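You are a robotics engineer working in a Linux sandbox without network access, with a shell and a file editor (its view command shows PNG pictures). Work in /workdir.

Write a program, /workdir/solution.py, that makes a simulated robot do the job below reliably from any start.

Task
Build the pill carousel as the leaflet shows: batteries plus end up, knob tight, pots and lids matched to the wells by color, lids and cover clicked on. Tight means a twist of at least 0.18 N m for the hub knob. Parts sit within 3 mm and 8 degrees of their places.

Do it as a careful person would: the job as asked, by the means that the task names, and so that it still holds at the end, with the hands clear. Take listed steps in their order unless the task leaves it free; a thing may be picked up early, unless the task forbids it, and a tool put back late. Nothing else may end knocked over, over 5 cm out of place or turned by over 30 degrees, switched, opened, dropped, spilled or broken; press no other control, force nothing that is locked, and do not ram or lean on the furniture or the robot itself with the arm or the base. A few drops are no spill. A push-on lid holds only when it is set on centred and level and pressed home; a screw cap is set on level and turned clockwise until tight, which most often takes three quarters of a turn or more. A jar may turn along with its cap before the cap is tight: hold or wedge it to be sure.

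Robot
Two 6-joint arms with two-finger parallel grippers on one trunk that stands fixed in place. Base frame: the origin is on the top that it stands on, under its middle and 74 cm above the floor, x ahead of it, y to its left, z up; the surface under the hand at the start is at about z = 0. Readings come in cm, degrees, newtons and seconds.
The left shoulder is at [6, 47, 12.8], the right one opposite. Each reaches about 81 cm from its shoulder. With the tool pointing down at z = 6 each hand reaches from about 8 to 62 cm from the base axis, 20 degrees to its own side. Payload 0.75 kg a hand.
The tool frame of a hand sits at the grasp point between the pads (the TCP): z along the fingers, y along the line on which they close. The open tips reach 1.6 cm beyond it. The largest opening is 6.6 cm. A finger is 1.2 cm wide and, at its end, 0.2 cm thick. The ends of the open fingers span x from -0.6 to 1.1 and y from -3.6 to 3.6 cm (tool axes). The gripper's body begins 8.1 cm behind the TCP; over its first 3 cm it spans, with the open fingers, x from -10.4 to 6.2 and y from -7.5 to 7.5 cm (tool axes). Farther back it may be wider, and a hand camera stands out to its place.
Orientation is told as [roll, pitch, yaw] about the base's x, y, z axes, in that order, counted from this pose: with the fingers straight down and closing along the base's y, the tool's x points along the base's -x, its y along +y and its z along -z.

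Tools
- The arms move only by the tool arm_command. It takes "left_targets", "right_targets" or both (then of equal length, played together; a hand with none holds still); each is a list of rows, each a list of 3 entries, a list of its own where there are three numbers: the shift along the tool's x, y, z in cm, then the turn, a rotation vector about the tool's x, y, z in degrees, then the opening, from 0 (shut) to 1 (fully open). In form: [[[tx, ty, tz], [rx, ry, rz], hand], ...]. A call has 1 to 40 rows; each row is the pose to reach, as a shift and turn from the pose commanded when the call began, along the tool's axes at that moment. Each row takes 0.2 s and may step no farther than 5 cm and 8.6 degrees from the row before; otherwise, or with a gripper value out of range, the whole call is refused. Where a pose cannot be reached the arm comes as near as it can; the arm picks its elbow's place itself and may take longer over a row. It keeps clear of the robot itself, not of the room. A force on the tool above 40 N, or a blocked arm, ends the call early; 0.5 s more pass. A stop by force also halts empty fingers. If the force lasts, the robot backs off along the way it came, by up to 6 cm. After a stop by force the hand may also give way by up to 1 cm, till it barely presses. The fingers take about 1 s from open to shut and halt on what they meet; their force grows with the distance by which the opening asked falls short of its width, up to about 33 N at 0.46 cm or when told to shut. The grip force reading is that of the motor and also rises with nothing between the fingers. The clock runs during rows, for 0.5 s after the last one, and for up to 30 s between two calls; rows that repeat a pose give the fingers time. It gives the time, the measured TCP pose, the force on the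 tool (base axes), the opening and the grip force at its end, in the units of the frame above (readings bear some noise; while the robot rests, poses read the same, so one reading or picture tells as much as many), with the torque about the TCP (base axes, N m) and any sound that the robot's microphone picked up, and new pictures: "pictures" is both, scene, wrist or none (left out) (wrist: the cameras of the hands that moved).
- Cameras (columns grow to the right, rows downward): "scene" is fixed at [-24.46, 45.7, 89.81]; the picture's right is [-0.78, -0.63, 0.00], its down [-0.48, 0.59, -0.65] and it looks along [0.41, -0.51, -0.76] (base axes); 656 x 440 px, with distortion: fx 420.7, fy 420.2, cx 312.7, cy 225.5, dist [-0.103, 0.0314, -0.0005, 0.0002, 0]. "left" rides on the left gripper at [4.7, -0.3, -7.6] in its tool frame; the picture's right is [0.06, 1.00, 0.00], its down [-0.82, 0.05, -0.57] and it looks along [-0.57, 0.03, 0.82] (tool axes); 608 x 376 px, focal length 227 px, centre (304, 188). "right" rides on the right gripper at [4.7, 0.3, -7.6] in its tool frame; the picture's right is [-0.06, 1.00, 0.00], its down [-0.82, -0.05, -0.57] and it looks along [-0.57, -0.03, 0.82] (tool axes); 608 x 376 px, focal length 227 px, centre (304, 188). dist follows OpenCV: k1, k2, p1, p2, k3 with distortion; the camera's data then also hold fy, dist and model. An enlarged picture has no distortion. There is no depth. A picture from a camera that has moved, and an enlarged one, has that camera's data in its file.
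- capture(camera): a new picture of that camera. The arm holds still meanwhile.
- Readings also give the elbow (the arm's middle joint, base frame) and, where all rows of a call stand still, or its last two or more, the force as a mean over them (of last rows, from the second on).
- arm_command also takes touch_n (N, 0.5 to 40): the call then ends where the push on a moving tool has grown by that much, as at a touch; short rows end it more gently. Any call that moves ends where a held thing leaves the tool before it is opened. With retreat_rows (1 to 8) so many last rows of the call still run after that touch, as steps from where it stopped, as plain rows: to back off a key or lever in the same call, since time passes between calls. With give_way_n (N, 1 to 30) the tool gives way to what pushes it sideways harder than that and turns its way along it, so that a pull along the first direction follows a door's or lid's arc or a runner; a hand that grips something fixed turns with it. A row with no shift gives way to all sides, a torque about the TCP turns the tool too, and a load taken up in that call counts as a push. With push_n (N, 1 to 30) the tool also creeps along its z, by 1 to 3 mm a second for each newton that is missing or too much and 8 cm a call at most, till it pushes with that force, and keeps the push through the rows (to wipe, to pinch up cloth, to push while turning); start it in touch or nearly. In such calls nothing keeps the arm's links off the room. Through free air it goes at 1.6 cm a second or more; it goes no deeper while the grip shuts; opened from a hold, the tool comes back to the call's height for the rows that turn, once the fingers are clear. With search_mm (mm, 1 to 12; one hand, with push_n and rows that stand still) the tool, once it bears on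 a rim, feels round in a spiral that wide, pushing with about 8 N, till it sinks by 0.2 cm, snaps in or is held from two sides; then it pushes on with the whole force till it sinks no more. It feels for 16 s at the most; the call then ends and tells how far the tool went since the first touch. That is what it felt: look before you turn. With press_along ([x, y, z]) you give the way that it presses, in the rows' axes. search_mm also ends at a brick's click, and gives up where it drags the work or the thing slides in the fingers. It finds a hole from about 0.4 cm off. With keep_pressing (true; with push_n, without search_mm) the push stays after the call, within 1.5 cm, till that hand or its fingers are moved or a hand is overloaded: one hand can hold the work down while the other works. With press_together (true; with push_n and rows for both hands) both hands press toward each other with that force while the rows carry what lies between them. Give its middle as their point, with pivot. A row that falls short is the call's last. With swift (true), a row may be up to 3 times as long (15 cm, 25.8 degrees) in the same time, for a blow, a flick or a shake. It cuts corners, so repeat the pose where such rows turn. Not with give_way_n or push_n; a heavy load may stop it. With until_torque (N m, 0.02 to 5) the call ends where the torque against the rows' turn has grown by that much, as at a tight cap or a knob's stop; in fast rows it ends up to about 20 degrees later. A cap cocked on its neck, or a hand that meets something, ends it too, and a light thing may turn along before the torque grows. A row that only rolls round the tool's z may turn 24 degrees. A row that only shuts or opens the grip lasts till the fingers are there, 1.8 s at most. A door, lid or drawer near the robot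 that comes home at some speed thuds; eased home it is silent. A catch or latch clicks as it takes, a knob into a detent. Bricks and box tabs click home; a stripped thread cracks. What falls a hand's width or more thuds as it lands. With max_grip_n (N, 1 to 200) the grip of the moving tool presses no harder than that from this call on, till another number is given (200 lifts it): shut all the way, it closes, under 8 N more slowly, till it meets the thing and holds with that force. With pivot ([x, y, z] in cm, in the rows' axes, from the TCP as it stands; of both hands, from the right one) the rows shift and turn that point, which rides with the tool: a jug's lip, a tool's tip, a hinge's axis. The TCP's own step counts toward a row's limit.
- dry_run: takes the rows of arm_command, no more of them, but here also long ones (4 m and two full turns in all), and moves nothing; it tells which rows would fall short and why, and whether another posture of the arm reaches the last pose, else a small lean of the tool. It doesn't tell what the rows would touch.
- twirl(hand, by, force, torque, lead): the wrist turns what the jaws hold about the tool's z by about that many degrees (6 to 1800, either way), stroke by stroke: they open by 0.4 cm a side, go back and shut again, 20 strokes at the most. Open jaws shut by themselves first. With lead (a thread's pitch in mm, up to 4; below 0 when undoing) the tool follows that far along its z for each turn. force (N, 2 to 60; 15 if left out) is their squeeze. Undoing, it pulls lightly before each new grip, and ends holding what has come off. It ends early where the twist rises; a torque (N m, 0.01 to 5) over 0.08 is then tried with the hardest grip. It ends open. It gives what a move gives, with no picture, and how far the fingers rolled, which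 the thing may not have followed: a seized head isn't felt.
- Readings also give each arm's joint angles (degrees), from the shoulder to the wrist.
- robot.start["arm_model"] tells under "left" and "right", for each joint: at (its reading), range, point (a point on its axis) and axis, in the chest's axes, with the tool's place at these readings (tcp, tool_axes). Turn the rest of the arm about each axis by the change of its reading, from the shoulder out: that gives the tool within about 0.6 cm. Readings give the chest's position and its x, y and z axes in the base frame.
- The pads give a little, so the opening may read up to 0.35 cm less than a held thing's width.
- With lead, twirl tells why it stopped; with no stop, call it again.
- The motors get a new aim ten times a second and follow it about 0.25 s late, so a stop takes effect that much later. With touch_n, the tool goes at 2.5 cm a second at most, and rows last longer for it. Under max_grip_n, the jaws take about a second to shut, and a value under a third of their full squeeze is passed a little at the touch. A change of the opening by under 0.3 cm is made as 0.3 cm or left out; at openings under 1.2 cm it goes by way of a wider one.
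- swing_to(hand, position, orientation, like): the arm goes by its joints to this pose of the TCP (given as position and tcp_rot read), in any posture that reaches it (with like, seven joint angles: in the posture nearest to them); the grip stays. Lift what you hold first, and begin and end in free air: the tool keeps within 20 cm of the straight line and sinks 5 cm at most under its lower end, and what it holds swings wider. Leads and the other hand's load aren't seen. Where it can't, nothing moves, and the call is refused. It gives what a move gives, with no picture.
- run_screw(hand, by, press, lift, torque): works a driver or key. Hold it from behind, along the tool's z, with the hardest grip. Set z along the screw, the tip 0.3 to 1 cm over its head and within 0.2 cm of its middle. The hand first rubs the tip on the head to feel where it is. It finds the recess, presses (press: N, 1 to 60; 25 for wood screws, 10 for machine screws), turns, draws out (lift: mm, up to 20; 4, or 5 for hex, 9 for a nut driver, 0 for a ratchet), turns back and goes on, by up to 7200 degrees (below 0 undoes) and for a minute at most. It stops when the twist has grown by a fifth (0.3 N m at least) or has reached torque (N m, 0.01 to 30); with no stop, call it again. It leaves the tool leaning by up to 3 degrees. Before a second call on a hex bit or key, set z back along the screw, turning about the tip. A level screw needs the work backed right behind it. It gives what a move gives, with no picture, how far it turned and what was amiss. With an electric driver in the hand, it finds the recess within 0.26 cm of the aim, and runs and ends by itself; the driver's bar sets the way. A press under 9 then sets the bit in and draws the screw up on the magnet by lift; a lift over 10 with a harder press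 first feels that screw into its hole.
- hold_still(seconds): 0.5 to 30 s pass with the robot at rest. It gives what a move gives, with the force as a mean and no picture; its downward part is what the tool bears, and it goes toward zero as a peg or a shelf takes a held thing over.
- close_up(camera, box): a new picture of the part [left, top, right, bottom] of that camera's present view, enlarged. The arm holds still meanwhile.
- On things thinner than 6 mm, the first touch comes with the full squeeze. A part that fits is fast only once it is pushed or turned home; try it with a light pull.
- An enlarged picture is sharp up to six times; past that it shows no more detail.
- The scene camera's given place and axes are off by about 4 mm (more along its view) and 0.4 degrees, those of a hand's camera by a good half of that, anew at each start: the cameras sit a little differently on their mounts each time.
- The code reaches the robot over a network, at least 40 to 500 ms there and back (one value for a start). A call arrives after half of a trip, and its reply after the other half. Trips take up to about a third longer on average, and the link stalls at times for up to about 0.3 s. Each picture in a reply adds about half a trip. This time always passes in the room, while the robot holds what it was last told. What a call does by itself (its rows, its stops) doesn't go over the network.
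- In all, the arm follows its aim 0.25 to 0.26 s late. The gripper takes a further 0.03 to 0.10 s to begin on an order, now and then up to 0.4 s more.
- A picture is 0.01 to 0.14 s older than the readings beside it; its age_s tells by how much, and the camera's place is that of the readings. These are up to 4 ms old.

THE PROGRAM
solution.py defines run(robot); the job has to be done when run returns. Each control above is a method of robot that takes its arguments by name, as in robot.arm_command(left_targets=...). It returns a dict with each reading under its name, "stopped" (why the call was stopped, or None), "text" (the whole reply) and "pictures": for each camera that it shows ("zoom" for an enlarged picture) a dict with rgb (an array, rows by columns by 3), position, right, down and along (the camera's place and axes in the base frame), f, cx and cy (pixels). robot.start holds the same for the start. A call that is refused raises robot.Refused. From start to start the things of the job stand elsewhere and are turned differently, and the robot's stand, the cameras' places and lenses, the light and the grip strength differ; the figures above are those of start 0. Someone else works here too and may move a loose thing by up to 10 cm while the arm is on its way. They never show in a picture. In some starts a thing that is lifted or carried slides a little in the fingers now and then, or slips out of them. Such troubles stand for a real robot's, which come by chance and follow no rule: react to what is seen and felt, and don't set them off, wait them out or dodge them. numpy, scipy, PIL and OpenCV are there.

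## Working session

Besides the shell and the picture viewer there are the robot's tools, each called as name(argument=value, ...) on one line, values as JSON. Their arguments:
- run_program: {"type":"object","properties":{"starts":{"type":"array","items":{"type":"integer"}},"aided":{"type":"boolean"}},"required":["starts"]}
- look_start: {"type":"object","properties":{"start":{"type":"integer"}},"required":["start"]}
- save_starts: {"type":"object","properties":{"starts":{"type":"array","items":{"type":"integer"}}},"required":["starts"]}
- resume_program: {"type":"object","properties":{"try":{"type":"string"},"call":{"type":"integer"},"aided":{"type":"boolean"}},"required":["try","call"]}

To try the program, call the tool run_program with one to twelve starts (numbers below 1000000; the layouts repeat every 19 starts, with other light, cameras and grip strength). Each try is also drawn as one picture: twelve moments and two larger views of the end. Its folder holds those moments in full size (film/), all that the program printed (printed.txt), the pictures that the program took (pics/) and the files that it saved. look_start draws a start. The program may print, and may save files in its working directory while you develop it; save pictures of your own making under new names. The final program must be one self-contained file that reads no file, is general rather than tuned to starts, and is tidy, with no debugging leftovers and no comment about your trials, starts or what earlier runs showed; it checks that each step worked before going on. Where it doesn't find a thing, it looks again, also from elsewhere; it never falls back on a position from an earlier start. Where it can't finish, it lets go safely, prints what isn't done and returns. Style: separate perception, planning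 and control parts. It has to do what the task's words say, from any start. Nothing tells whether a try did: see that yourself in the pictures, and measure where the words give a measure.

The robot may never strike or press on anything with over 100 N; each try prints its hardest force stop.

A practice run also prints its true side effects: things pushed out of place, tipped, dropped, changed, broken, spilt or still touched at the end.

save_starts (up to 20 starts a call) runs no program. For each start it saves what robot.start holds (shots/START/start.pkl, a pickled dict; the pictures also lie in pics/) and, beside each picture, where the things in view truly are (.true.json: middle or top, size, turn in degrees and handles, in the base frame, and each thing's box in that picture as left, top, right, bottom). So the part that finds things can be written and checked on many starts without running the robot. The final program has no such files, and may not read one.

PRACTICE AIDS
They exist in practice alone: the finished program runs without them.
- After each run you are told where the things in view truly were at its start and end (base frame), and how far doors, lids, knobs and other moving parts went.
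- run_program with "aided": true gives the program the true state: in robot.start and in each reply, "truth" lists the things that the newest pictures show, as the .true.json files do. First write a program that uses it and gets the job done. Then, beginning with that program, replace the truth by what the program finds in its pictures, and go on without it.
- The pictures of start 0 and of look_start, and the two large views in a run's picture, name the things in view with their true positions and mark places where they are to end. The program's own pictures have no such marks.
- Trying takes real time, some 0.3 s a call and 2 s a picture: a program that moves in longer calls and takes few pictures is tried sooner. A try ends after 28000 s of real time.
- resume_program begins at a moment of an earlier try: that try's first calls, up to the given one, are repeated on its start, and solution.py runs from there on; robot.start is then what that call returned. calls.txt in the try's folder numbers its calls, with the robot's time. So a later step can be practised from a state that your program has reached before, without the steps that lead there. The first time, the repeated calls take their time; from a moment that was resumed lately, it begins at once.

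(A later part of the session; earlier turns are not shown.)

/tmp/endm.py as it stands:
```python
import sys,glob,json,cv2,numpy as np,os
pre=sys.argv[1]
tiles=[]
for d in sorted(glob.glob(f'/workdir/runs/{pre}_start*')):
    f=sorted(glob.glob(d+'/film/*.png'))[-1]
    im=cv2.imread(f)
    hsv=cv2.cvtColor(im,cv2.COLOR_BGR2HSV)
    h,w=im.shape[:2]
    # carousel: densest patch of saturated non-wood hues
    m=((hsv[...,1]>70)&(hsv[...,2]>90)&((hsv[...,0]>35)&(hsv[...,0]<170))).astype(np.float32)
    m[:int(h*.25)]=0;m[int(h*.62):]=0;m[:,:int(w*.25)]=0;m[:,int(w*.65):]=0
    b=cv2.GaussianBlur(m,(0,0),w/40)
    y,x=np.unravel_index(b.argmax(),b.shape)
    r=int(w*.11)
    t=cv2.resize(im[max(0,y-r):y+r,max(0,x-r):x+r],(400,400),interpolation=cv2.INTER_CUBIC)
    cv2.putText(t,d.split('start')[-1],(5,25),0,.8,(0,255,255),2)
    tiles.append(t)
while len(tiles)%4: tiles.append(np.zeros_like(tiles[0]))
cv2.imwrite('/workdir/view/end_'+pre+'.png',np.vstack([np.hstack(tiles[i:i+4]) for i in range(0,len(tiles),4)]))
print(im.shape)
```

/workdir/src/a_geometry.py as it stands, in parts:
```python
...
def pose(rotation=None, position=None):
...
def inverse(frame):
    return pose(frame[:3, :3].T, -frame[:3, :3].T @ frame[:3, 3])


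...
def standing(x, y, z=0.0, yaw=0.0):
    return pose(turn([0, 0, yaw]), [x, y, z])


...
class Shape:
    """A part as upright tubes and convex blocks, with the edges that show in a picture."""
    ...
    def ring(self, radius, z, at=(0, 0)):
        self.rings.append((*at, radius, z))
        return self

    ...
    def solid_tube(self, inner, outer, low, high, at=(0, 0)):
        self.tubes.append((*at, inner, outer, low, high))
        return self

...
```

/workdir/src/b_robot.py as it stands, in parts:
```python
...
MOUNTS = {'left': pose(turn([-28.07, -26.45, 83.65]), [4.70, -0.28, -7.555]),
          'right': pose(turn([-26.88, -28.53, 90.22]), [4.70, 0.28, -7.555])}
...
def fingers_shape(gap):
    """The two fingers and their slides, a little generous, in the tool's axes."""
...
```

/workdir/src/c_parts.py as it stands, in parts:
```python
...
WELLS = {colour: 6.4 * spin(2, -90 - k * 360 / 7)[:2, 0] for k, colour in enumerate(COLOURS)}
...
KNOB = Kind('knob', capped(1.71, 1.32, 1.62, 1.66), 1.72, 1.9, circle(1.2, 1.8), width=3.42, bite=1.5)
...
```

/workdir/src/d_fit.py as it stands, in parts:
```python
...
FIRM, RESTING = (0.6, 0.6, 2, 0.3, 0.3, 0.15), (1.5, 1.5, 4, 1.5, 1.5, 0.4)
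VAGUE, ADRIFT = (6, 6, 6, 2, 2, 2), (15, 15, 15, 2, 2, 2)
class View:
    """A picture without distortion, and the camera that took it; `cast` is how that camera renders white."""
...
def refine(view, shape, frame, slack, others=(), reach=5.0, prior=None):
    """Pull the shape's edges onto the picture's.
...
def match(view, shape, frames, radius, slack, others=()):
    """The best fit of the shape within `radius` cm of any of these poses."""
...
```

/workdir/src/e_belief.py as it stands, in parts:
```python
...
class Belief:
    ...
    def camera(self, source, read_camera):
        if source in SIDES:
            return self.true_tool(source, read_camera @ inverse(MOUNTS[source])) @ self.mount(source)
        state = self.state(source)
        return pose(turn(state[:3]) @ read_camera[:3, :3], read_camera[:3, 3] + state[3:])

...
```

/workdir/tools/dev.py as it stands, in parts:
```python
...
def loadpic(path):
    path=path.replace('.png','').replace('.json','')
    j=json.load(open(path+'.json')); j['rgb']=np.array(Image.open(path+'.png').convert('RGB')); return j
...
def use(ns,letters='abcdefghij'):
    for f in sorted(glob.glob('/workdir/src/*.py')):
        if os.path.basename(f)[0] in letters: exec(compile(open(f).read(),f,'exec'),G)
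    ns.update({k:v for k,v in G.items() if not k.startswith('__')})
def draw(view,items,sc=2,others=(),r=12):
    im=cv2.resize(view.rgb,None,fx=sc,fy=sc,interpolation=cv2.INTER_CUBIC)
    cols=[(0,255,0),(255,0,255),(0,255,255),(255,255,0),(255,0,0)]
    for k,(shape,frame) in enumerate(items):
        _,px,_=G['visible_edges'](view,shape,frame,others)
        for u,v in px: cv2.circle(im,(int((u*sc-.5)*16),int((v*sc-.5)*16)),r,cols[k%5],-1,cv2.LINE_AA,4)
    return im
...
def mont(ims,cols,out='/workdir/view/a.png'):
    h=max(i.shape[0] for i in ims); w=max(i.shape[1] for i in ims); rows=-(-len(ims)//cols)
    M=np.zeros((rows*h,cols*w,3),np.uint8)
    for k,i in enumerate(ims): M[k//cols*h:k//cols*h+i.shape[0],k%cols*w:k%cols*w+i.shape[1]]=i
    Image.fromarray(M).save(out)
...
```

run_program(starts=[179,182,184,185,186,193,194,199,320,321,323])

```text
start 179: the program ran to its end; ended at 1328 s after 607 calls; force stops 0; side effects: none; picture: runs/052_start179/film.png
truly, at the start (base frame, cm): carousel base middle [32.5, -14.1, 3.5], turned -90.0 degrees; battery middle [30.5, 38.4, 2.5], turned 121.0 degrees; pill pot middle [9.0, -21.4, 1.7], turned -177.0 degrees; pill pot middle [18.7, -54.8, 1.7], turned -15.0 degrees; pill pot middle [29.8, -52.4, 1.7], turned -113.0 degrees; pill pot middle [12.2, -34.1, 1.7], turned -179.0 degrees; pill pot middle [23.4, -45.0, 1.7], turned -114.0 degrees; pill pot middle [22.6, -36.0, 1.7], turned -88.0 degrees; pill pot middle [30.8, -32.7, 1.7], turned -167.0 degrees; brass bushing middle [22.7, 5.5, 1.9], turned -119.0 degrees; day wheel middle [39.6, 14.9, 1.8], turned -62.0 degrees; pill pot lid middle [47.9, -58.2, 0.6], turned -95.0 degrees; pill pot lid middle [47.7, -41.1, 0.6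], turned -105.0 degrees; pill pot lid middle [38.0, -32.4, 0.6], turned -102.0 degrees; pill pot lid middle [38.6, -49.9, 0.6], turned -81.0 degrees; pill pot lid middle [48.0, -33.9, 0.6], turned 152.0 degrees
truly, at the end (base frame, cm): carousel base middle [32.3, -14.3, 3.5], turned -89.0 degrees; pill pot middle [27.3, -11.4, 4.5], turned 123.0 degrees; pill pot middle [29.7, -6.4, 4.5], turned 0.0 degrees; pill pot middle [35.0, -5.0, 4.5], turned -1.0 degrees; pill pot middle [39.4, -8.3, 4.5], turned 83.0 degrees; pill pot middle [39.6, -13.9, 4.5], turned -54.0 degrees; pill pot middle [35.3, -17.4, 4.5], turned 20.0 degrees; pill pot middle [30.0, -16.3, 4.5], turned -177.0 degrees; day wheel middle [33.8, -11.2, 4.2], turned -89.0 degrees; pill pot lid middle [27.3, -11.4, 5.9], turned 10.0 degrees; pill pot lid middle [29.7, -6.4, 5.9], turned -59.0 degrees; pill pot lid middle [35.0, -5.0, 5.9], turned 168.0 degrees; pill pot lid middle [39.4, -8.3, 5.9], turned -35.0 degrees; pill pot lid middle [39.6, -13.9, 5.9], turned -163.0 degrees; pill pot lid middle [35.3, -17.4, 5.9], turned 4.0 degrees; pill pot lid middle [30.0, -16.3, 5.9], turned 37.0 degrees
Setback with the cover: the cover has slid in the fingers.
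The carousel is built.

start 182: the program ran to its end; ended at 1472 s after 729 calls; force stops 0; side effects: none; picture: runs/052_start182/film.png
truly, at the start (base frame, cm): carousel base middle [31.4, 7.8, 3.5], turned -79.0 degrees; battery middle [24.0, 59.2, 2.5], turned -108.0 degrees; battery middle [21.3, 30.9, 2.5], turned 89.0 degrees; pill pot middle [23.7, -12.5, 1.7], turned 113.0 degrees; pill pot middle [17.1, -33.2, 1.7], turned -1.0 degrees; pill pot middle [26.9, -30.7, 1.7], turned -75.0 degrees; pill pot middle [7.0, -20.3, 1.7], turned -60.0 degrees; pill pot middle [29.8, -24.4, 1.7], turned -99.0 degrees; pill pot middle [15.2, -23.6, 1.7], turned -29.0 degrees; pill pot middle [31.2, -13.0, 1.7], turned 162.0 degrees; brass bushing middle [34.3, 28.0, 1.9], turned 62.0 degrees; day wheel middle [49.4, 41.1, 1.8], turned -177.0 degrees; pill pot lid middle [35.0, -36.2, 0.6], turned 85.0 degrees; pill pot lid middle [55.6, -20.5, 0.6], turned -105.0 degrees; pill pot lid middle [41.0, -11.8, 0.6], turned -88.0 degrees; pill pot lid middle [38.5, -29.4, 0.6], turned -79.0 degrees
truly, at the end (base frame, cm): carousel base middle [31.1, 8.3, 3.5], turned -78.0 degrees; battery middle [33.0, -2.1, 4.9], turned 71.0 degrees; pill pot middle [25.5, 10.7, 4.5], turned 121.0 degrees; pill pot middle [27.3, 16.1, 4.5], turned 83.0 degrees; pill pot middle [32.4, 18.0, 4.5], turned -12.0 degrees; pill pot middle [37.2, 15.2, 4.5], turned -15.0 degrees; pill pot middle [37.9, 9.7, 4.5], turned -106.0 degrees; pill pot middle [34.1, 5.7, 4.5], turned -7.0 degrees; pill pot middle [28.6, 6.1, 4.5], turned -173.0 degrees; brass bushing middle [31.9, 11.7, 4.3], turned 52.0 degrees; day wheel middle [31.9, 11.6, 4.2], turned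 -82.0 degrees; pill pot lid middle [25.5, 10.7, 5.9], turned 138.0 degrees; pill pot lid middle [27.3, 16.1, 5.9], turned -173.0 degrees; pill pot lid middle [32.4, 18.0, 5.9], turned 9.0 degrees; pill pot lid middle [37.2, 15.2, 5.9], turned -10.0 degrees; pill pot lid middle [37.9, 9.7, 5.9], turned 25.0 degrees
Setback with the pink lid: the pink lid has slid in the fingers.
The carousel is built.

start 184: the program ran to its end; ended at 1243 s after 580 calls; force stops 0; side effects: none; picture: runs/052_start184/film.png
truly, at the start (base frame, cm): carousel base middle [34.1, -5.6, 3.5], turned 9.0 degrees; battery middle [18.1, 31.6, 2.5], turned 86.0 degrees; battery middle [19.6, 17.1, 2.5], turned -78.0 degrees; pill pot middle [18.9, -31.3, 1.7], turned 22.0 degrees; pill pot middle [19.3, -55.8, 1.7], turned 146.0 degrees; pill pot middle [31.3, -41.8, 1.7], turned 116.0 degrees; pill pot middle [23.2, -37.5, 1.7], turned -85.0 degrees; pill pot middle [29.4, -32.1, 1.7], turned -93.0 degrees; pill pot middle [5.3, -29.9, 1.7], turned 40.0 degrees; pill pot middle [30.1, -26.1, 1.7], turned -91.0 degrees; brass bushing middle [23.4, -22.0, 1.9], turned -88.0 degrees; day wheel middle [40.4, 24.7, 1.8], turned -69.0 degrees; pill pot lid middle [40.6, -53.4, 0.6], turned 113.0 degrees; pill pot lid middle [55.3, -34.8, 0.6], turned -88.0 degrees; pill pot lid middle [37.0, -23.4, 0.6], turned -91.0 degrees; pill pot lid middle [39.2, -41.9, 0.6], turned -78.0 degrees
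truly, at the end (base frame, cm): carousel base middle [34.1, -5.6, 3.5], turned 9.0 degrees; pill pot middle [31.8, -10.8, 4.5], turned 106.0 degrees; pill pot middle [26.6, -9.1, 4.5], turned -115.0 degrees; pill pot middle [24.4, -4.0, 4.5], turned 126.0 degrees; pill pot middle [27.2, 0.7, 4.5], turned -45.0 degrees; pill pot middle [32.7, 1.6, 4.5], turned -145.0 degrees; pill pot middle [36.8, -2.2, 4.5], turned -11.0 degrees; pill pot middle [36.4, -7.6, 4.5], turned -112.0 degrees; day wheel middle [30.9, -4.5, 4.2], turned 9.0 degrees; pill pot lid middle [31.8, -10.8, 5.9], turned 108.0 degrees; pill pot lid middle [26.6, -9.1, 5.9], turned -33.0 degrees; pill pot lid middle [24.4, -4.0, 5.9], turned -37.0 degrees; pill pot lid middle [27.2, 0.7, 5.9], turned -54.0 degrees; pill pot lid middle [32.7, 1.6, 5.9], turned -98.0 degrees; pill pot lid middle [36.8, -2.2, 5.9], turned -68.0 degrees; pill pot lid middle [36.4, -7.6, 5.9], turned 3.0 degrees
Setback with the pink lid: the pink lid is not where it was.
The carousel is built.

start 185: the program ran to its end; ended at 1527 s after 683 calls; force stops 0; side effects: none; picture: runs/052_start185/film.png
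truly, at the start (base frame, cm): carousel base middle [29.9, 5.8, 3.5], turned -90.0 degrees; battery middle [22.2, 50.5, 2.5], turned -150.0 degrees; battery middle [45.0, 58.6, 2.5], turned -163.0 degrees; pill pot middle [10.2, -4.4, 1.7], turned 109.0 degrees; pill pot middle [23.6, -38.1, 1.7], turned 170.0 degrees; pill pot middle [26.2, -31.2, 1.7], turned -91.0 degrees; pill pot middle [6.7, -18.6, 1.7], turned -30.0 degrees; pill pot middle [28.3, -20.4, 1.7], turned -65.0 degrees; pill pot middle [15.1, -20.4, 1.7], turned -161.0 degrees; pill pot middle [21.3, -12.6, 1.7], turned 166.0 degrees; brass bushing middle [17.1, 26.7, 1.9], turned -146.0 degrees; day wheel middle [40.8, 33.4, 1.8], turned -78.0 degrees; pill pot lid middle [42.1, -37.2, 0.6], turned 169.0 degrees; pill pot lid middle [54.6, -21.4, 0.6], turned -94.0 degrees; pill pot lid middle [37.3, -13.7, 0.6], turned -115.0 degrees; pill pot lid middle [33.4, -31.9, 0.6], turned -85.0 degrees
truly, at the end (base frame, cm): carousel base middle [29.9, 5.8, 3.5], turned -90.0 degrees; battery middle [29.6, -4.6, 4.9], turned 127.0 degrees; pill pot middle [25.1, 8.8, 4.5], turned 34.0 degrees; pill pot middle [27.5, 14.0, 4.5], turned -101.0 degrees; pill pot middle [32.8, 15.2, 4.5], turned -60.0 degrees; pill pot middle [37.2, 11.8, 4.5], turned 0.0 degrees; pill pot middle [37.3, 6.2, 4.5], turned -34.0 degrees; pill pot middle [32.9, 2.7, 4.5], turned -117.0 degrees; pill pot middle [27.5, 3.9, 4.5], turned -177.0 degrees; day wheel middle [31.5, 8.9, 4.2], turned -90.0 degrees; pill pot lid middle [25.1, 8.8, 5.9], turned -126.0 degrees; pill pot lid middle [27.5, 14.0, 5.9], turned 16.0 degrees; pill pot lid middle [32.8, 15.2, 5.9], turned -68.0 degrees; pill pot lid middle [37.2,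 11.8, 5.9], turned -9.0 degrees; pill pot lid middle [37.3, 6.2, 5.9], turned -86.0 degrees; pill pot lid middle [32.9, 2.7, 5.9], turned -7.0 degrees
Setback with the wheel: the fingers missed the wheel.
The carousel is built.

start 186: the program ran to its end; ended at 1433 s after 686 calls; force stops 0; side effects: none; picture: runs/052_start186/film.png
truly, at the start (base frame, cm): carousel base middle [28.2, 9.4, 3.5], turned -90.0 degrees; battery middle [15.6, 56.1, 2.5], turned 102.0 degrees; battery middle [10.5, 33.9, 2.5], turned 132.0 degrees; pill pot middle [11.2, -4.5, 1.7], turned 140.0 degrees; pill pot middle [10.7, -27.0, 1.7], turned -7.0 degrees; pill pot middle [27.4, -26.0, 1.7], turned -75.0 degrees; pill pot middle [8.1, -19.6, 1.7], turned 64.0 degrees; pill pot middle [22.2, -12.5, 1.7], turned -67.0 degrees; pill pot middle [15.2, -12.3, 1.7], turned -2.0 degrees; pill pot middle [30.6, -14.0, 1.7], turned -11.0 degrees; brass bushing middle [12.5, 26.9, 1.9], turned -78.0 degrees; day wheel middle [35.2, 40.2, 1.8], turned -69.0 degrees; pill pot lid middle [21.6, -36.6, 0.6], turned 0.0 degrees; pill pot lid middle [52.0, -15.9, 0.6], turned -126.0 degrees; pill pot lid middle [40.3, -9.8, 0.6], turned -92.0 degrees; pill pot lid middle [38.4, -27.0, 0.6], turned -77.0 degrees
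truly, at the end (base frame, cm): carousel base middle [28.0, 9.9, 3.5], turned -90.0 degrees; pill pot middle [23.2, 13.0, 4.5], turned 79.0 degrees; pill pot middle [25.7, 18.0, 4.5], turned 38.0 degrees; pill pot middle [31.0, 19.2, 4.5], turned -45.0 degrees; pill pot middle [35.3, 15.7, 4.5], turned 109.0 degrees; pill pot middle [35.3, 10.1, 4.5], turned -53.0 degrees; pill pot middle [30.9, 6.7, 4.5], turned 29.0 degrees; pill pot middle [25.5, 7.9, 4.5], turned 19.0 degrees; day wheel middle [29.6, 12.9, 4.2], turned -91.0 degrees; pill pot lid middle [23.2, 13.0, 5.9], turned 30.0 degrees; pill pot lid middle [25.7, 18.0, 5.9], turned -22.0 degrees; pill pot lid middle [31.0, 19.2, 5.9], turned -3.0 degrees; pill pot lid middle [35.3, 15.7, 5.9], turned -2.0 degrees; pill pot lid middle [35.3, 10.1, 5.9], turned -78.0 degrees; pill pot lid middle [30.9, 6.7, 5.9], turned -140.0 degrees; pill pot lid middle [25.5, 7.9, 5.9], turned 12.0 degrees
Setback with the purple pot: the purple pot has slid in the fingers.
The carousel is built.

start 193: the program ran to its end; ended at 1489 s after 695 calls; force stops 0; side effects: none; picture: runs/052_start193/film.png
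truly, at the start (base frame, cm): carousel base middle [35.6, 5.4, 3.5], turned -91.0 degrees; battery middle [19.2, 13.0, 2.5], turned 78.0 degrees; battery middle [21.8, 22.9, 2.5], turned -3.0 degrees; pill pot middle [10.3, -2.4, 1.7], turned -177.0 degrees; pill pot middle [28.9, -42.4, 1.7], turned 83.0 degrees; pill pot middle [23.6, -24.1, 1.7], turned -61.0 degrees; pill pot middle [10.9, -29.6, 1.7], turned 66.0 degrees; pill pot middle [30.3, -21.7, 1.7], turned -63.0 degrees; pill pot middle [21.5, -12.7, 1.7], turned -45.0 degrees; pill pot middle [28.6, -14.2, 1.7], turned 52.0 degrees; brass bushing middle [44.0, 50.3, 1.9], turned 170.0 degrees; day wheel middle [41.0, 33.5, 1.8], turned -65.0 degrees; pill pot lid middle [51.4, -23.5, 0.6], turned 93.0 degrees; pill pot lid middle [36.6, -13.1, 0.6], turned -110.0 degrees; pill pot lid middle [35.6, -31.0, 0.6], turned -61.0 degrees; pill pot lid middle [44.9, -13.3, 0.6], turned 57.0 degrees
truly, at the end (base frame, cm): carousel base middle [35.5, 5.4, 3.5], turned -91.0 degrees; pill pot middle [43.0, 11.2, 4.5], turned 123.0 degrees; pill pot middle [43.0, 5.6, 4.5], turned -66.0 degrees; pill pot middle [38.5, 2.2, 4.5], turned -13.0 degrees; pill pot middle [33.2, 3.5, 4.5], turned 65.0 degrees; brass bushing middle [37.1, 8.5, 4.3], turned 123.0 degrees; day wheel middle [37.2, 8.5, 4.2], turned -91.0 degrees; pill pot lid middle [30.7, 8.6, 5.9], turned -146.0 degrees; pill pot lid middle [33.2, 13.6, 5.9], turned -119.0 degrees; pill pot lid middle [38.6, 14.7, 5.9], turned -66.0 degrees; pill pot lid middle [43.0, 11.2, 5.9], turned -3.0 degrees; pill pot lid middle [43.0, 5.6, 5.9], turned 69.0 degrees; pill pot lid middle [38.5, 2.2, 5.9], turned 154.0 degrees; pill pot lid middle [33.1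, 3.5, 6.1], turned 29.0 degrees; battery cover middle [36.9, -5.1, 5.7], turned 89.0 degrees; hub knob middle [37.1, 8.5, 7.1], turned -120.0 degrees
The carousel is built.

start 194: the program ran to its end; ended at 1276 s after 608 calls; force stops 0; side effects: none; picture: runs/052_start194/film.png
truly, at the start (base frame, cm): carousel base middle [24.4, 3.1, 3.5], turned -90.0 degrees; battery middle [22.9, 34.0, 2.5], turned -10.0 degrees; battery middle [35.6, 61.5, 2.5], turned -65.0 degrees; pill pot middle [16.7, -16.0, 1.7], turned 78.0 degrees; pill pot middle [6.0, -30.0, 1.7], turned 127.0 degrees; pill pot middle [29.3, -33.5, 1.7], turned 33.0 degrees; pill pot middle [12.1, -23.6, 1.7], turned 174.0 degrees; pill pot middle [26.4, -24.7, 1.7], turned 167.0 degrees; pill pot middle [19.2, -23.1, 1.7], turned 147.0 degrees; pill pot middle [31.0, -15.1, 1.7], turned -75.0 degrees; brass bushing middle [24.1, 40.5, 1.9], turned 17.0 degrees; day wheel middle [39.2, 33.7, 1.8], turned -76.0 degrees; pill pot lid middle [32.1, -45.8, 0.6], turned 95.0 degrees; pill pot lid middle [48.3, -21.6, 0.6], turned 115.0 degrees; pill pot lid middle [39.9, -15.0, 0.6], turned -98.0 degrees; pill pot lid middle [38.8, -33.7, 0.6], turned -58.0 degrees
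truly, at the end (base frame, cm): carousel base middle [24.4, 3.2, 3.5], turned -90.0 degrees; battery middle [24.1, -7.3, 4.9], turned -40.0 degrees; pill pot middle [19.7, 6.2, 4.5], turned 50.0 degrees; pill pot middle [22.0, 11.3, 4.5], turned -172.0 degrees; pill pot middle [27.4, 12.6, 4.5], turned 114.0 degrees; pill pot middle [31.7, 9.1, 4.5], turned 160.0 degrees; pill pot middle [31.9, 3.5, 4.5], turned -176.0 degrees; pill pot middle [27.5, 0.1, 4.5], turned -143.0 degrees; pill pot middle [22.1, 1.2, 4.5], turned -87.0 degrees; day wheel middle [26.0, 6.3, 4.2], turned -90.0 degrees; pill pot lid middle [19.7, 6.1, 6.1], turned -175.0 degrees; pill pot lid middle [22.0, 11.3, 6.1], turned -155.0 degrees; pill pot lid middle [27.4, 12.6, 5.9], turned -67.0 degrees; pill pot lid middle [31.7, 9.1, 5.9], turned 5.0 degrees; pill pot lid middle [31.9, 3.5, 5.9], turned -118.0 degrees; pill pot lid middle [27.5, 0.1, 5.9], turned 7.0 degrees
The carousel is built.

start 199: the program ran to its end; ended at 1442 s after 681 calls; force stops 0; side effects: none; picture: runs/052_start199/film.png
truly, at the start (base frame, cm): carousel base middle [32.5, 5.9, 3.5], turned -90.0 degrees; battery middle [22.5, 34.2, 2.5], turned 6.0 degrees; battery middle [7.8, 33.6, 2.5], turned 84.0 degrees; pill pot middle [14.5, -13.5, 1.7], turned -111.0 degrees; pill pot middle [19.3, -40.2, 1.7], turned -44.0 degrees; pill pot middle [31.5, -29.2, 1.7], turned 170.0 degrees; pill pot middle [14.3, -26.2, 1.7], turned -111.0 degrees; pill pot middle [20.8, -13.8, 1.7], turned -70.0 degrees; pill pot middle [28.3, -21.6, 1.7], turned -85.0 degrees; pill pot middle [31.3, -12.0, 1.7], turned -112.0 degrees; brass bushing middle [36.5, 52.4, 1.9], turned -1.0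 degrees; day wheel middle [40.3, 34.2, 1.8], turned -79.0 degrees; pill pot lid middle [33.5, -45.3, 0.6], turned 161.0 degrees; pill pot lid middle [45.6, -26.0, 0.6], turned -89.0 degrees; pill pot lid middle [46.4, -12.7, 0.6], turned 47.0 degrees; pill pot lid middle [39.0, -33.4, 0.6], turned -73.0 degrees
truly, at the end (base frame, cm): carousel base middle [32.5, 6.0, 3.5], turned -90.0 degrees; pill pot middle [27.6, 9.2, 4.5], turned -128.0 degrees; pill pot middle [35.5, 15.3, 4.5], turned -147.0 degrees; pill pot middle [39.8, 11.7, 4.5], turned -51.0 degrees; pill pot middle [39.7, 6.1, 4.5], turned -54.0 degrees; pill pot middle [35.3, 2.7, 4.5], turned -56.0 degrees; pill pot middle [29.9, 4.0, 4.5], turned -96.0 degrees; day wheel middle [34.0, 9.0, 4.2], turned -91.0 degrees; pill pot lid middle [27.6, 9.2, 5.9], turned -139.0 degrees; pill pot lid middle [30.1, 14.1, 5.9], turned 0.0 degrees; pill pot lid middle [35.5, 15.3, 5.9], turned 136.0 degrees; pill pot lid middle [39.8, 11.7, 5.9], turned 2.0 degrees; pill pot lid middle [39.7, 6.1, 5.9], turned 8.0 degrees; pill pot lid middle [35.3, 2.7, 5.9], turned 42.0 degrees; pill pot lid middle [29.9, 4.0, 6.1], turned 17.0 degrees; battery cover middle [34.0, -4.5, 5.7], turned 90.0 degrees
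Setback with the wheel: the wheel is not where it was.
The carousel is built.

start 320: the program ran to its end; ended at 1721 s after 747 calls; force stops 0; side effects: none; picture: runs/052_start320/film.png
truly, at the start (base frame, cm): carousel base middle [27.7, 12.0, 3.5], turned -90.0 degrees; battery middle [7.8, 19.6, 2.5], turned 159.0 degrees; battery middle [11.3, 33.6, 1.3], turned 3.0 degrees; pill pot middle [10.2, -1.9, 1.7], turned 41.0 degrees; pill pot middle [4.7, -29.8, 1.7], turned -31.0 degrees; pill pot middle [24.5, -30.0, 1.7], turned -73.0 degrees; pill pot middle [16.6, -32.8, 1.7], turned 131.0 degrees; pill pot middle [25.7, -19.8, 1.7], turned -112.0 degrees; pill pot middle [19.0, -6.3, 1.7], turned -178.0 degrees; brass bushing middle [10.5, 11.5, 1.9], turned -152.0 degrees; day wheel middle [43.5, 57.3, 1.8], turned -89.0 degrees; pill pot lid middle [34.2, -31.8, 0.6], turned -99.0 degrees; pill pot lid middle [40.8, -18.1, 0.6], turned -103.0 degrees; pill pot lid middle [31.4, -8.1, 0.6], turned -68.0 degrees; pill pot lid middle [33.5, -24.6, 0.6], turned -84.0 degrees; pill pot lid middle [43.7, -9.1, 0.6], turned -175.0 degrees
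truly, at the end (base frame, cm): carousel base middle [27.7, 12.0, 3.5], turned -90.0 degrees; pill pot middle [23.0, 15.2, 4.5], turned -62.0 degrees; pill pot middle [25.5, 20.2, 4.5], turned -3.0 degrees; pill pot middle [35.2, 17.8, 4.5], turned -167.0 degrees; pill pot middle [35.1, 12.3, 4.5], turned -128.0 degrees; pill pot middle [30.7, 8.9, 4.5], turned 159.0 degrees; pill pot middle [25.3, 10.1, 4.5], turned -179.0 degrees; day wheel middle [29.3, 15.1, 4.2], turned -91.0 degrees; pill pot lid middle [23.0, 15.2, 5.9], turned -72.0 degrees; pill pot lid middle [25.5, 20.2, 5.9], turned -30.0 degrees; pill pot lid middle [30.9, 21.3, 5.9], turned -9.0 degrees; pill pot lid middle [35.2, 17.8, 5.9], turned -41.0 degrees; pill pot lid middle [35.1, 12.3, 5.9], turned -179.0 degrees; pill pot lid middle [30.7, 8.9, 5.9], turned -66.0 degrees; pill pot lid middle [25.3, 10.1, 5.9], turned 6.0 degrees; battery cover middle [29.2, 1.5, 5.7], turned 90.0 degrees
The carousel is built.

start 321: the program ran to its end; ended at 1380 s after 688 calls; force stops 0; side effects: none; picture: runs/052_start321/film.png
truly, at the start (base frame, cm): carousel base middle [32.5, 5.9, 3.5], turned -90.0 degrees; battery middle [42.7, 55.2, 2.5], turned 69.0 degrees; battery middle [18.4, 47.1, 2.5], turned -157.0 degrees; pill pot middle [16.6, -0.2, 1.7], turned 3.0 degrees; pill pot middle [6.8, -30.8, 1.7], turned 141.0 degrees; pill pot middle [22.5, -29.3, 1.7], turned 41.0 degrees; pill pot middle [6.1, -19.8, 1.7], turned 131.0 degrees; pill pot middle [27.4, -17.8, 1.7], turned 102.0 degrees; pill pot middle [10.4, -8.9, 1.7], turned -105.0 degrees; pill pot middle [21.6, -12.6, 1.7], turned 93.0 degrees; brass bushing middle [48.6, 8.2, 1.9], turned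 -150.0 degrees; day wheel middle [39.2, 34.1, 1.8], turned -70.0 degrees; pill pot lid middle [27.3, -38.3, 0.6], turned -164.0 degrees; pill pot lid middle [54.0, -21.3, 0.6], turned -101.0 degrees; pill pot lid middle [40.0, -14.9, 0.6], turned -100.0 degrees; pill pot lid middle [37.1, -32.0, 0.6], turned -67.0 degrees
truly, at the end (base frame, cm): carousel base middle [32.4, 6.1, 3.5], turned -89.0 degrees; pill pot middle [27.5, 9.2, 4.5], turned 3.0 degrees; pill pot middle [30.0, 14.2, 4.5], turned -159.0 degrees; pill pot middle [35.3, 15.4, 4.5], turned 101.0 degrees; pill pot middle [39.7, 6.4, 4.5], turned 149.0 degrees; pill pot middle [35.3, 2.8, 4.5], turned -73.0 degrees; pill pot middle [29.9, 4.0, 4.5], turned 106.0 degrees; brass bushing middle [33.9, 9.2, 4.3], turned -165.0 degrees; day wheel middle [33.9, 9.1, 4.2], turned -90.0 degrees; pill pot lid middle [27.5, 9.2, 5.9], turned -102.0 degrees; pill pot lid middle [30.0, 14.2, 5.9], turned -101.0 degrees; pill pot lid middle [35.3, 15.4, 5.9], turned -70.0 degrees; pill pot lid middle [39.6, 11.9, 6.1], turned 53.0 degrees; pill pot lid middle [39.7, 6.4, 5.9], turned 162.0 degrees; pill pot lid middle [35.3, 2.8, 5.9], turned -12.0 degrees; pill pot lid middle [29.9, 4.0, 5.9], turned 46.0 degrees
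Stopped: the knob does not show in its place. Not fitted: nothing.

start 323: the program ran to its end; ended at 1425 s after 660 calls; force stops 0; side effects: none; picture: runs/052_start323/film.png
truly, at the start (base frame, cm): carousel base middle [24.3, 0.3, 3.5], turned -89.0 degrees; battery middle [7.4, 32.0, 2.5], turned -8.0 degrees; pill pot middle [4.7, -12.6, 1.7], turned -177.0 degrees; pill pot middle [24.3, -51.5, 1.7], turned 61.0 degrees; pill pot middle [25.1, -35.3, 1.7], turned -51.0 degrees; pill pot middle [16.4, -35.0, 1.7], turned 18.0 degrees; pill pot middle [26.8, -29.0, 1.7], turned -95.0 degrees; pill pot middle [9.3, -21.4, 1.7], turned -71.0 degrees; pill pot middle [19.8, -17.4, 1.7], turned -73.0 degrees; brass bushing middle [6.8, -3.4, 1.9], turned 101.0 degrees; day wheel middle [32.5, 27.1, 1.8], turned -80.0 degrees; pill pot lid middle [35.2, -50.2, 0.6], turned -17.0 degrees; pill pot lid middle [47.2, -27.7, 0.6], turned -124.0 degrees; pill pot lid middle [30.8, -18.9, 0.6], turned -98.0 degrees; pill pot lid middle [33.9, -35.7, 0.6], turned -82.0 degrees; pill pot lid middle [37.6, -18.4, 0.6], turned 7.0 degrees
truly, at the end (base frame, cm): carousel base middle [24.2, 0.4, 3.5], turned -88.0 degrees; pill pot middle [19.3, 3.4, 4.5], turned 141.0 degrees; pill pot middle [21.6, 8.4, 4.5], turned -165.0 degrees; pill pot middle [31.4, 6.3, 4.5], turned -166.0 degrees; pill pot middle [31.4, 0.7, 4.5], turned -75.0 degrees; pill pot middle [27.2, -2.8, 4.5], turned -25.0 degrees; pill pot middle [21.8, -1.6, 4.5], turned -58.0 degrees; day wheel middle [25.6, 3.5, 4.2], turned -89.0 degrees; pill pot lid middle [19.3, 3.4, 5.9], turned 78.0 degrees; pill pot lid middle [21.6, 8.4, 5.9], turned -111.0 degrees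; pill pot lid middle [27.0, 9.8, 5.9], turned -23.0 degrees; pill pot lid middle [31.4, 6.3, 5.9], turned -24.0 degrees; pill pot lid middle [31.4, 0.7, 5.9], turned 22.0 degrees; pill pot lid middle [27.2, -2.8, 5.9], turned 163.0 degrees; pill pot lid middle [21.8, -1.6, 5.9], turned 7.0 degrees; battery cover middle [26.0, -10.0, 5.7], turned -89.0 degrees
The carousel is built.
```

```bash
cd /workdir; mkdir -p bak/src_19 bak/final_02; cp src/*.py bak/src_19/; cp solution.py bak/final_02/; python /tmp/endm.py 052; python - <<'EOF'
import cv2,glob,numpy as np
fs=sorted(glob.glob('/workdir/runs/052_start321/pics/*.png'))[-3:]
t=[cv2.resize(cv2.imread(f),(608,376)) for f in fs]
cv2.imwrite('/workdir/view/a.png',np.hstack(t))
print(fs)
EOF
```

```text
(400, 640, 3)
['/workdir/runs/052_start321/pics/737_zoom.png', '/workdir/runs/052_start321/pics/739_zoom.png', '/workdir/runs/052_start321/pics/741_zoom.png']
```

View /workdir/view/a.png

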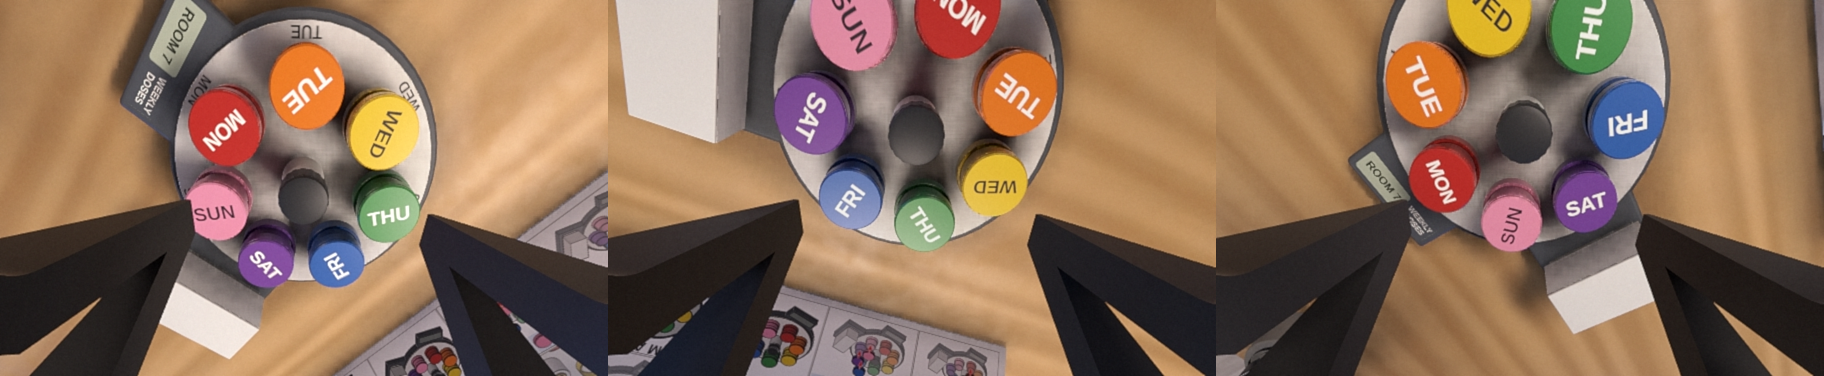

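View /workdir/view/end_052.png

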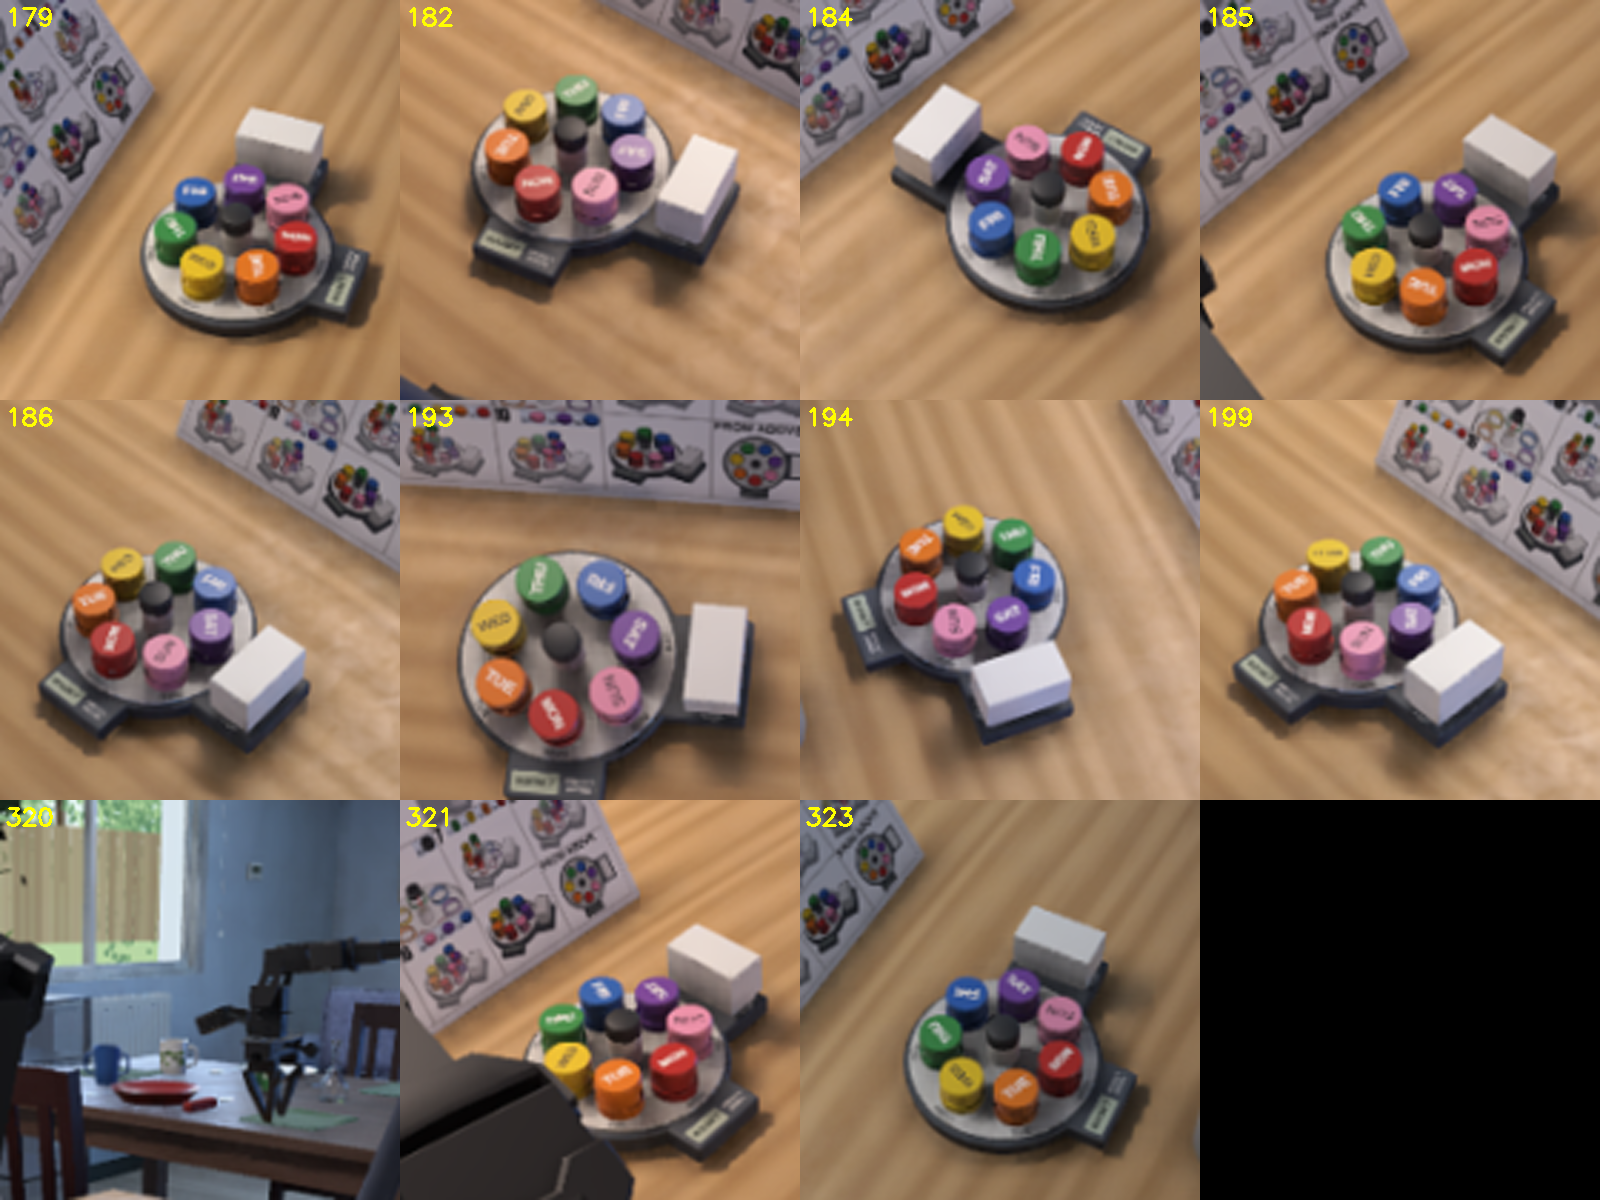

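```bash
cd /workdir/tools; cat > /tmp/t.py <<'EOF'
from dev import *
import types
use(globals(),'abcdef')
def study(run,hub,yaw,ims,n=3):
    for f in sorted(glob.glob(f'/workdir/runs/{run}/pics/*zoom.png'))[-n:]:
        v=View(loadpic(f),'left',6.6); tool=v.camera@inverse(MOUNTS['left']); v.blockers=[(fingers_shape(6.6),tool)]
        # the seven lids as one rigid body with the wheel
        S=Shape().solid_tube(0,9.8,0,.35).ring(9.8,.35)
        for w in WELLS.values():
            S.solid_tube(0,2.0,0,2.85,w).solid_tube(0,2.22,2.85,3.8,w).solid_tube(0,2.09,2.85,4.1,w).ring(2.09,4.1,w).ring(2.22,3.67,w)
        fit=match(v,S,[standing(*hub,2.4,yaw+d) for d in (-8,-4,0,4,8)],4.0,VAGUE)
        if fit.support<.4: print(run,os.path.basename(f),'no wheel',round(fit.support,2)); continue
        seat=fit.pose@standing(0,0,3.65)
        k=match(v,KNOB.shape,[seat],1.0,RESTING)
        scan=[(round(dz,1),round(refine(v,KNOB.shape,seat@standing(0,0,dz),(.3,.3,.3,.04,.04,.02),(),3.0).support,2)) for dz in (-.4,-.2,0,.2,.4,.6,.8)]
        print(run,os.path.basename(f),'wheel sup %.2f'%fit.support,'knob sup %.2f n %d'%(k.support,k.count),'offset',(inverse(seat)@k.pose)[:3,3],scan)
        ims.append(draw(v,[(S,fit.pose),(KNOB.shape,seat)],1))
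ims=[]
study('052_start321',(33.9,9.1),-90,ims)
study('052_start193',(37.2,8.5),-91,ims,1)
study('051_start180',(34.0,9.0),-91,ims,1)
study('052_start320',(29.3,15.1),-91,ims,1)
mont(ims,3)
EOF
PYTHONPATH=.:$PYTHONPATH python /tmp/t.py; awk 'NR>=170 && NR<=275' ../runs/052_start321/calls.txt | awk '{printf "%s:%s:%s ", $1,$2,substr($4,1,3)} END{print ""}'
```

```text
052_start321 737_zoom.png wheel sup 0.57 knob sup 0.73 n 62 offset [ 0.02  0.   -0.08] [(-0.4, 0.65), (-0.2, 0.71), (0, 0.72), (0.2, 0.68), (0.4, 0.56), (0.6, 0.36), (0.8, 0.31)]
052_start321 739_zoom.png wheel sup 0.52 knob sup 0.64 n 68 offset [-0.09 -0.02  0.03] [(-0.4, 0.51), (-0.2, 0.57), (0, 0.61), (0.2, 0.59), (0.4, 0.54), (0.6, 0.48), (0.8, 0.42)]
052_start321 741_zoom.png wheel sup 0.54 knob sup 0.72 n 68 offset [ 0.01 -0.01 -0.12] [(-0.4, 0.68), (-0.2, 0.72), (0, 0.71), (0.2, 0.66), (0.4, 0.59), (0.6, 0.53), (0.8, 0.48)]
052_start193 749_zoom.png wheel sup 0.61 knob sup 0.70 n 62 offset [ 0.1  -0.02 -0.11] [(-0.4, 0.54), (-0.2, 0.63), (0, 0.65), (0.2, 0.62), (0.4, 0.55), (0.6, 0.45), (0.8, 0.3)]
051_start180 717_zoom.png wheel sup 0.57 knob sup 0.66 n 63 offset [-0.01 -0.05 -0.13] [(-0.4, 0.65), (-0.2, 0.68), (0, 0.61), (0.2, 0.53), (0.4, 0.32), (0.6, 0.28), (0.8, 0.27)]
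052_start320 805_zoom.png wheel sup 0.60 knob sup 0.74 n 61 offset [ 0.07 -0.16 -0.07] [(-0.4, 0.54), (-0.2, 0.6), (0, 0.56), (0.2, 0.46), (0.4, 0.19), (0.6, 0.17), (0.8, 0.17)]
170:356.6:clo 171:359.8:arm 172:362.2:arm 173:364.1:arm 174:366.9:arm 175:367.9:arm 176:368.9:arm 177:372.8:arm 178:372.9:clo 179:378.4:arm 180:379.2:swi 181:379.2:clo 182:379.4:dry 183:381.6:arm 184:384.0:arm 185:385.9:arm 186:387.1:arm 187:392.2:arm 188:392.3:clo 189:394.6:arm 190:394.6:clo 191:397.6:arm 192:399.9:arm 193:402.3:arm 194:404.7:arm 195:406.7:arm 196:408.0:arm 197:411.6:arm 198:412.6:arm 199:413.7:arm 200:416.9:arm 201:416.9:clo 202:418.9:arm 203:421.0:arm 204:427.0:arm 205:427.9:arm 206:429.1:arm 207:432.3:arm 208:432.4:clo 209:434.3:arm 210:436.4:arm 211:442.0:arm 212:443.0:arm 213:444.3:arm 214:447.6:arm 215:447.6:clo 216:449.8:arm 217:451.7:arm 218:458.9:arm 219:459.9:arm 220:461.2:arm 221:464.4:arm 222:464.4:clo 223:466.3:arm 224:468.5:arm 225:473.8:arm 226:474.7:arm 227:475.9:arm 228:479.2:arm 229:479.2:clo 230:481.1:arm 231:483.1:arm 232:490.2:arm 233:491.2:arm 234:492.4:arm 235:495.5:arm 236:495.6:clo 237:497.5:arm 238:499.4:arm 239:505.8:arm 240:506.8:arm 241:507.9:arm 242:511.1:arm 243:511.2:clo 244:512.9:arm 245:515.1:arm 246:518.5:arm 247:519.2:arm 248:520.0:arm 249:520.8:arm 250:521.5:arm 251:522.3:arm 252:523.0:arm 253:523.8:arm 254:524.6:arm 255:525.4:arm 256:526.1:arm 257:527.4:arm 258:528.4:arm 259:531.0:arm 260:538.5:arm 261:539.3:swi 262:543.7:arm 263:543.7:clo 264:544.0:dry 265:546.2:arm 266:548.1:arm 267:549.6:arm 268:554.7:arm 269:554.8:clo 270:557.4:arm 271:558.4:arm 272:559.4:arm 273:561.9:arm 274:568.0:arm 275:572.6:arm 
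```

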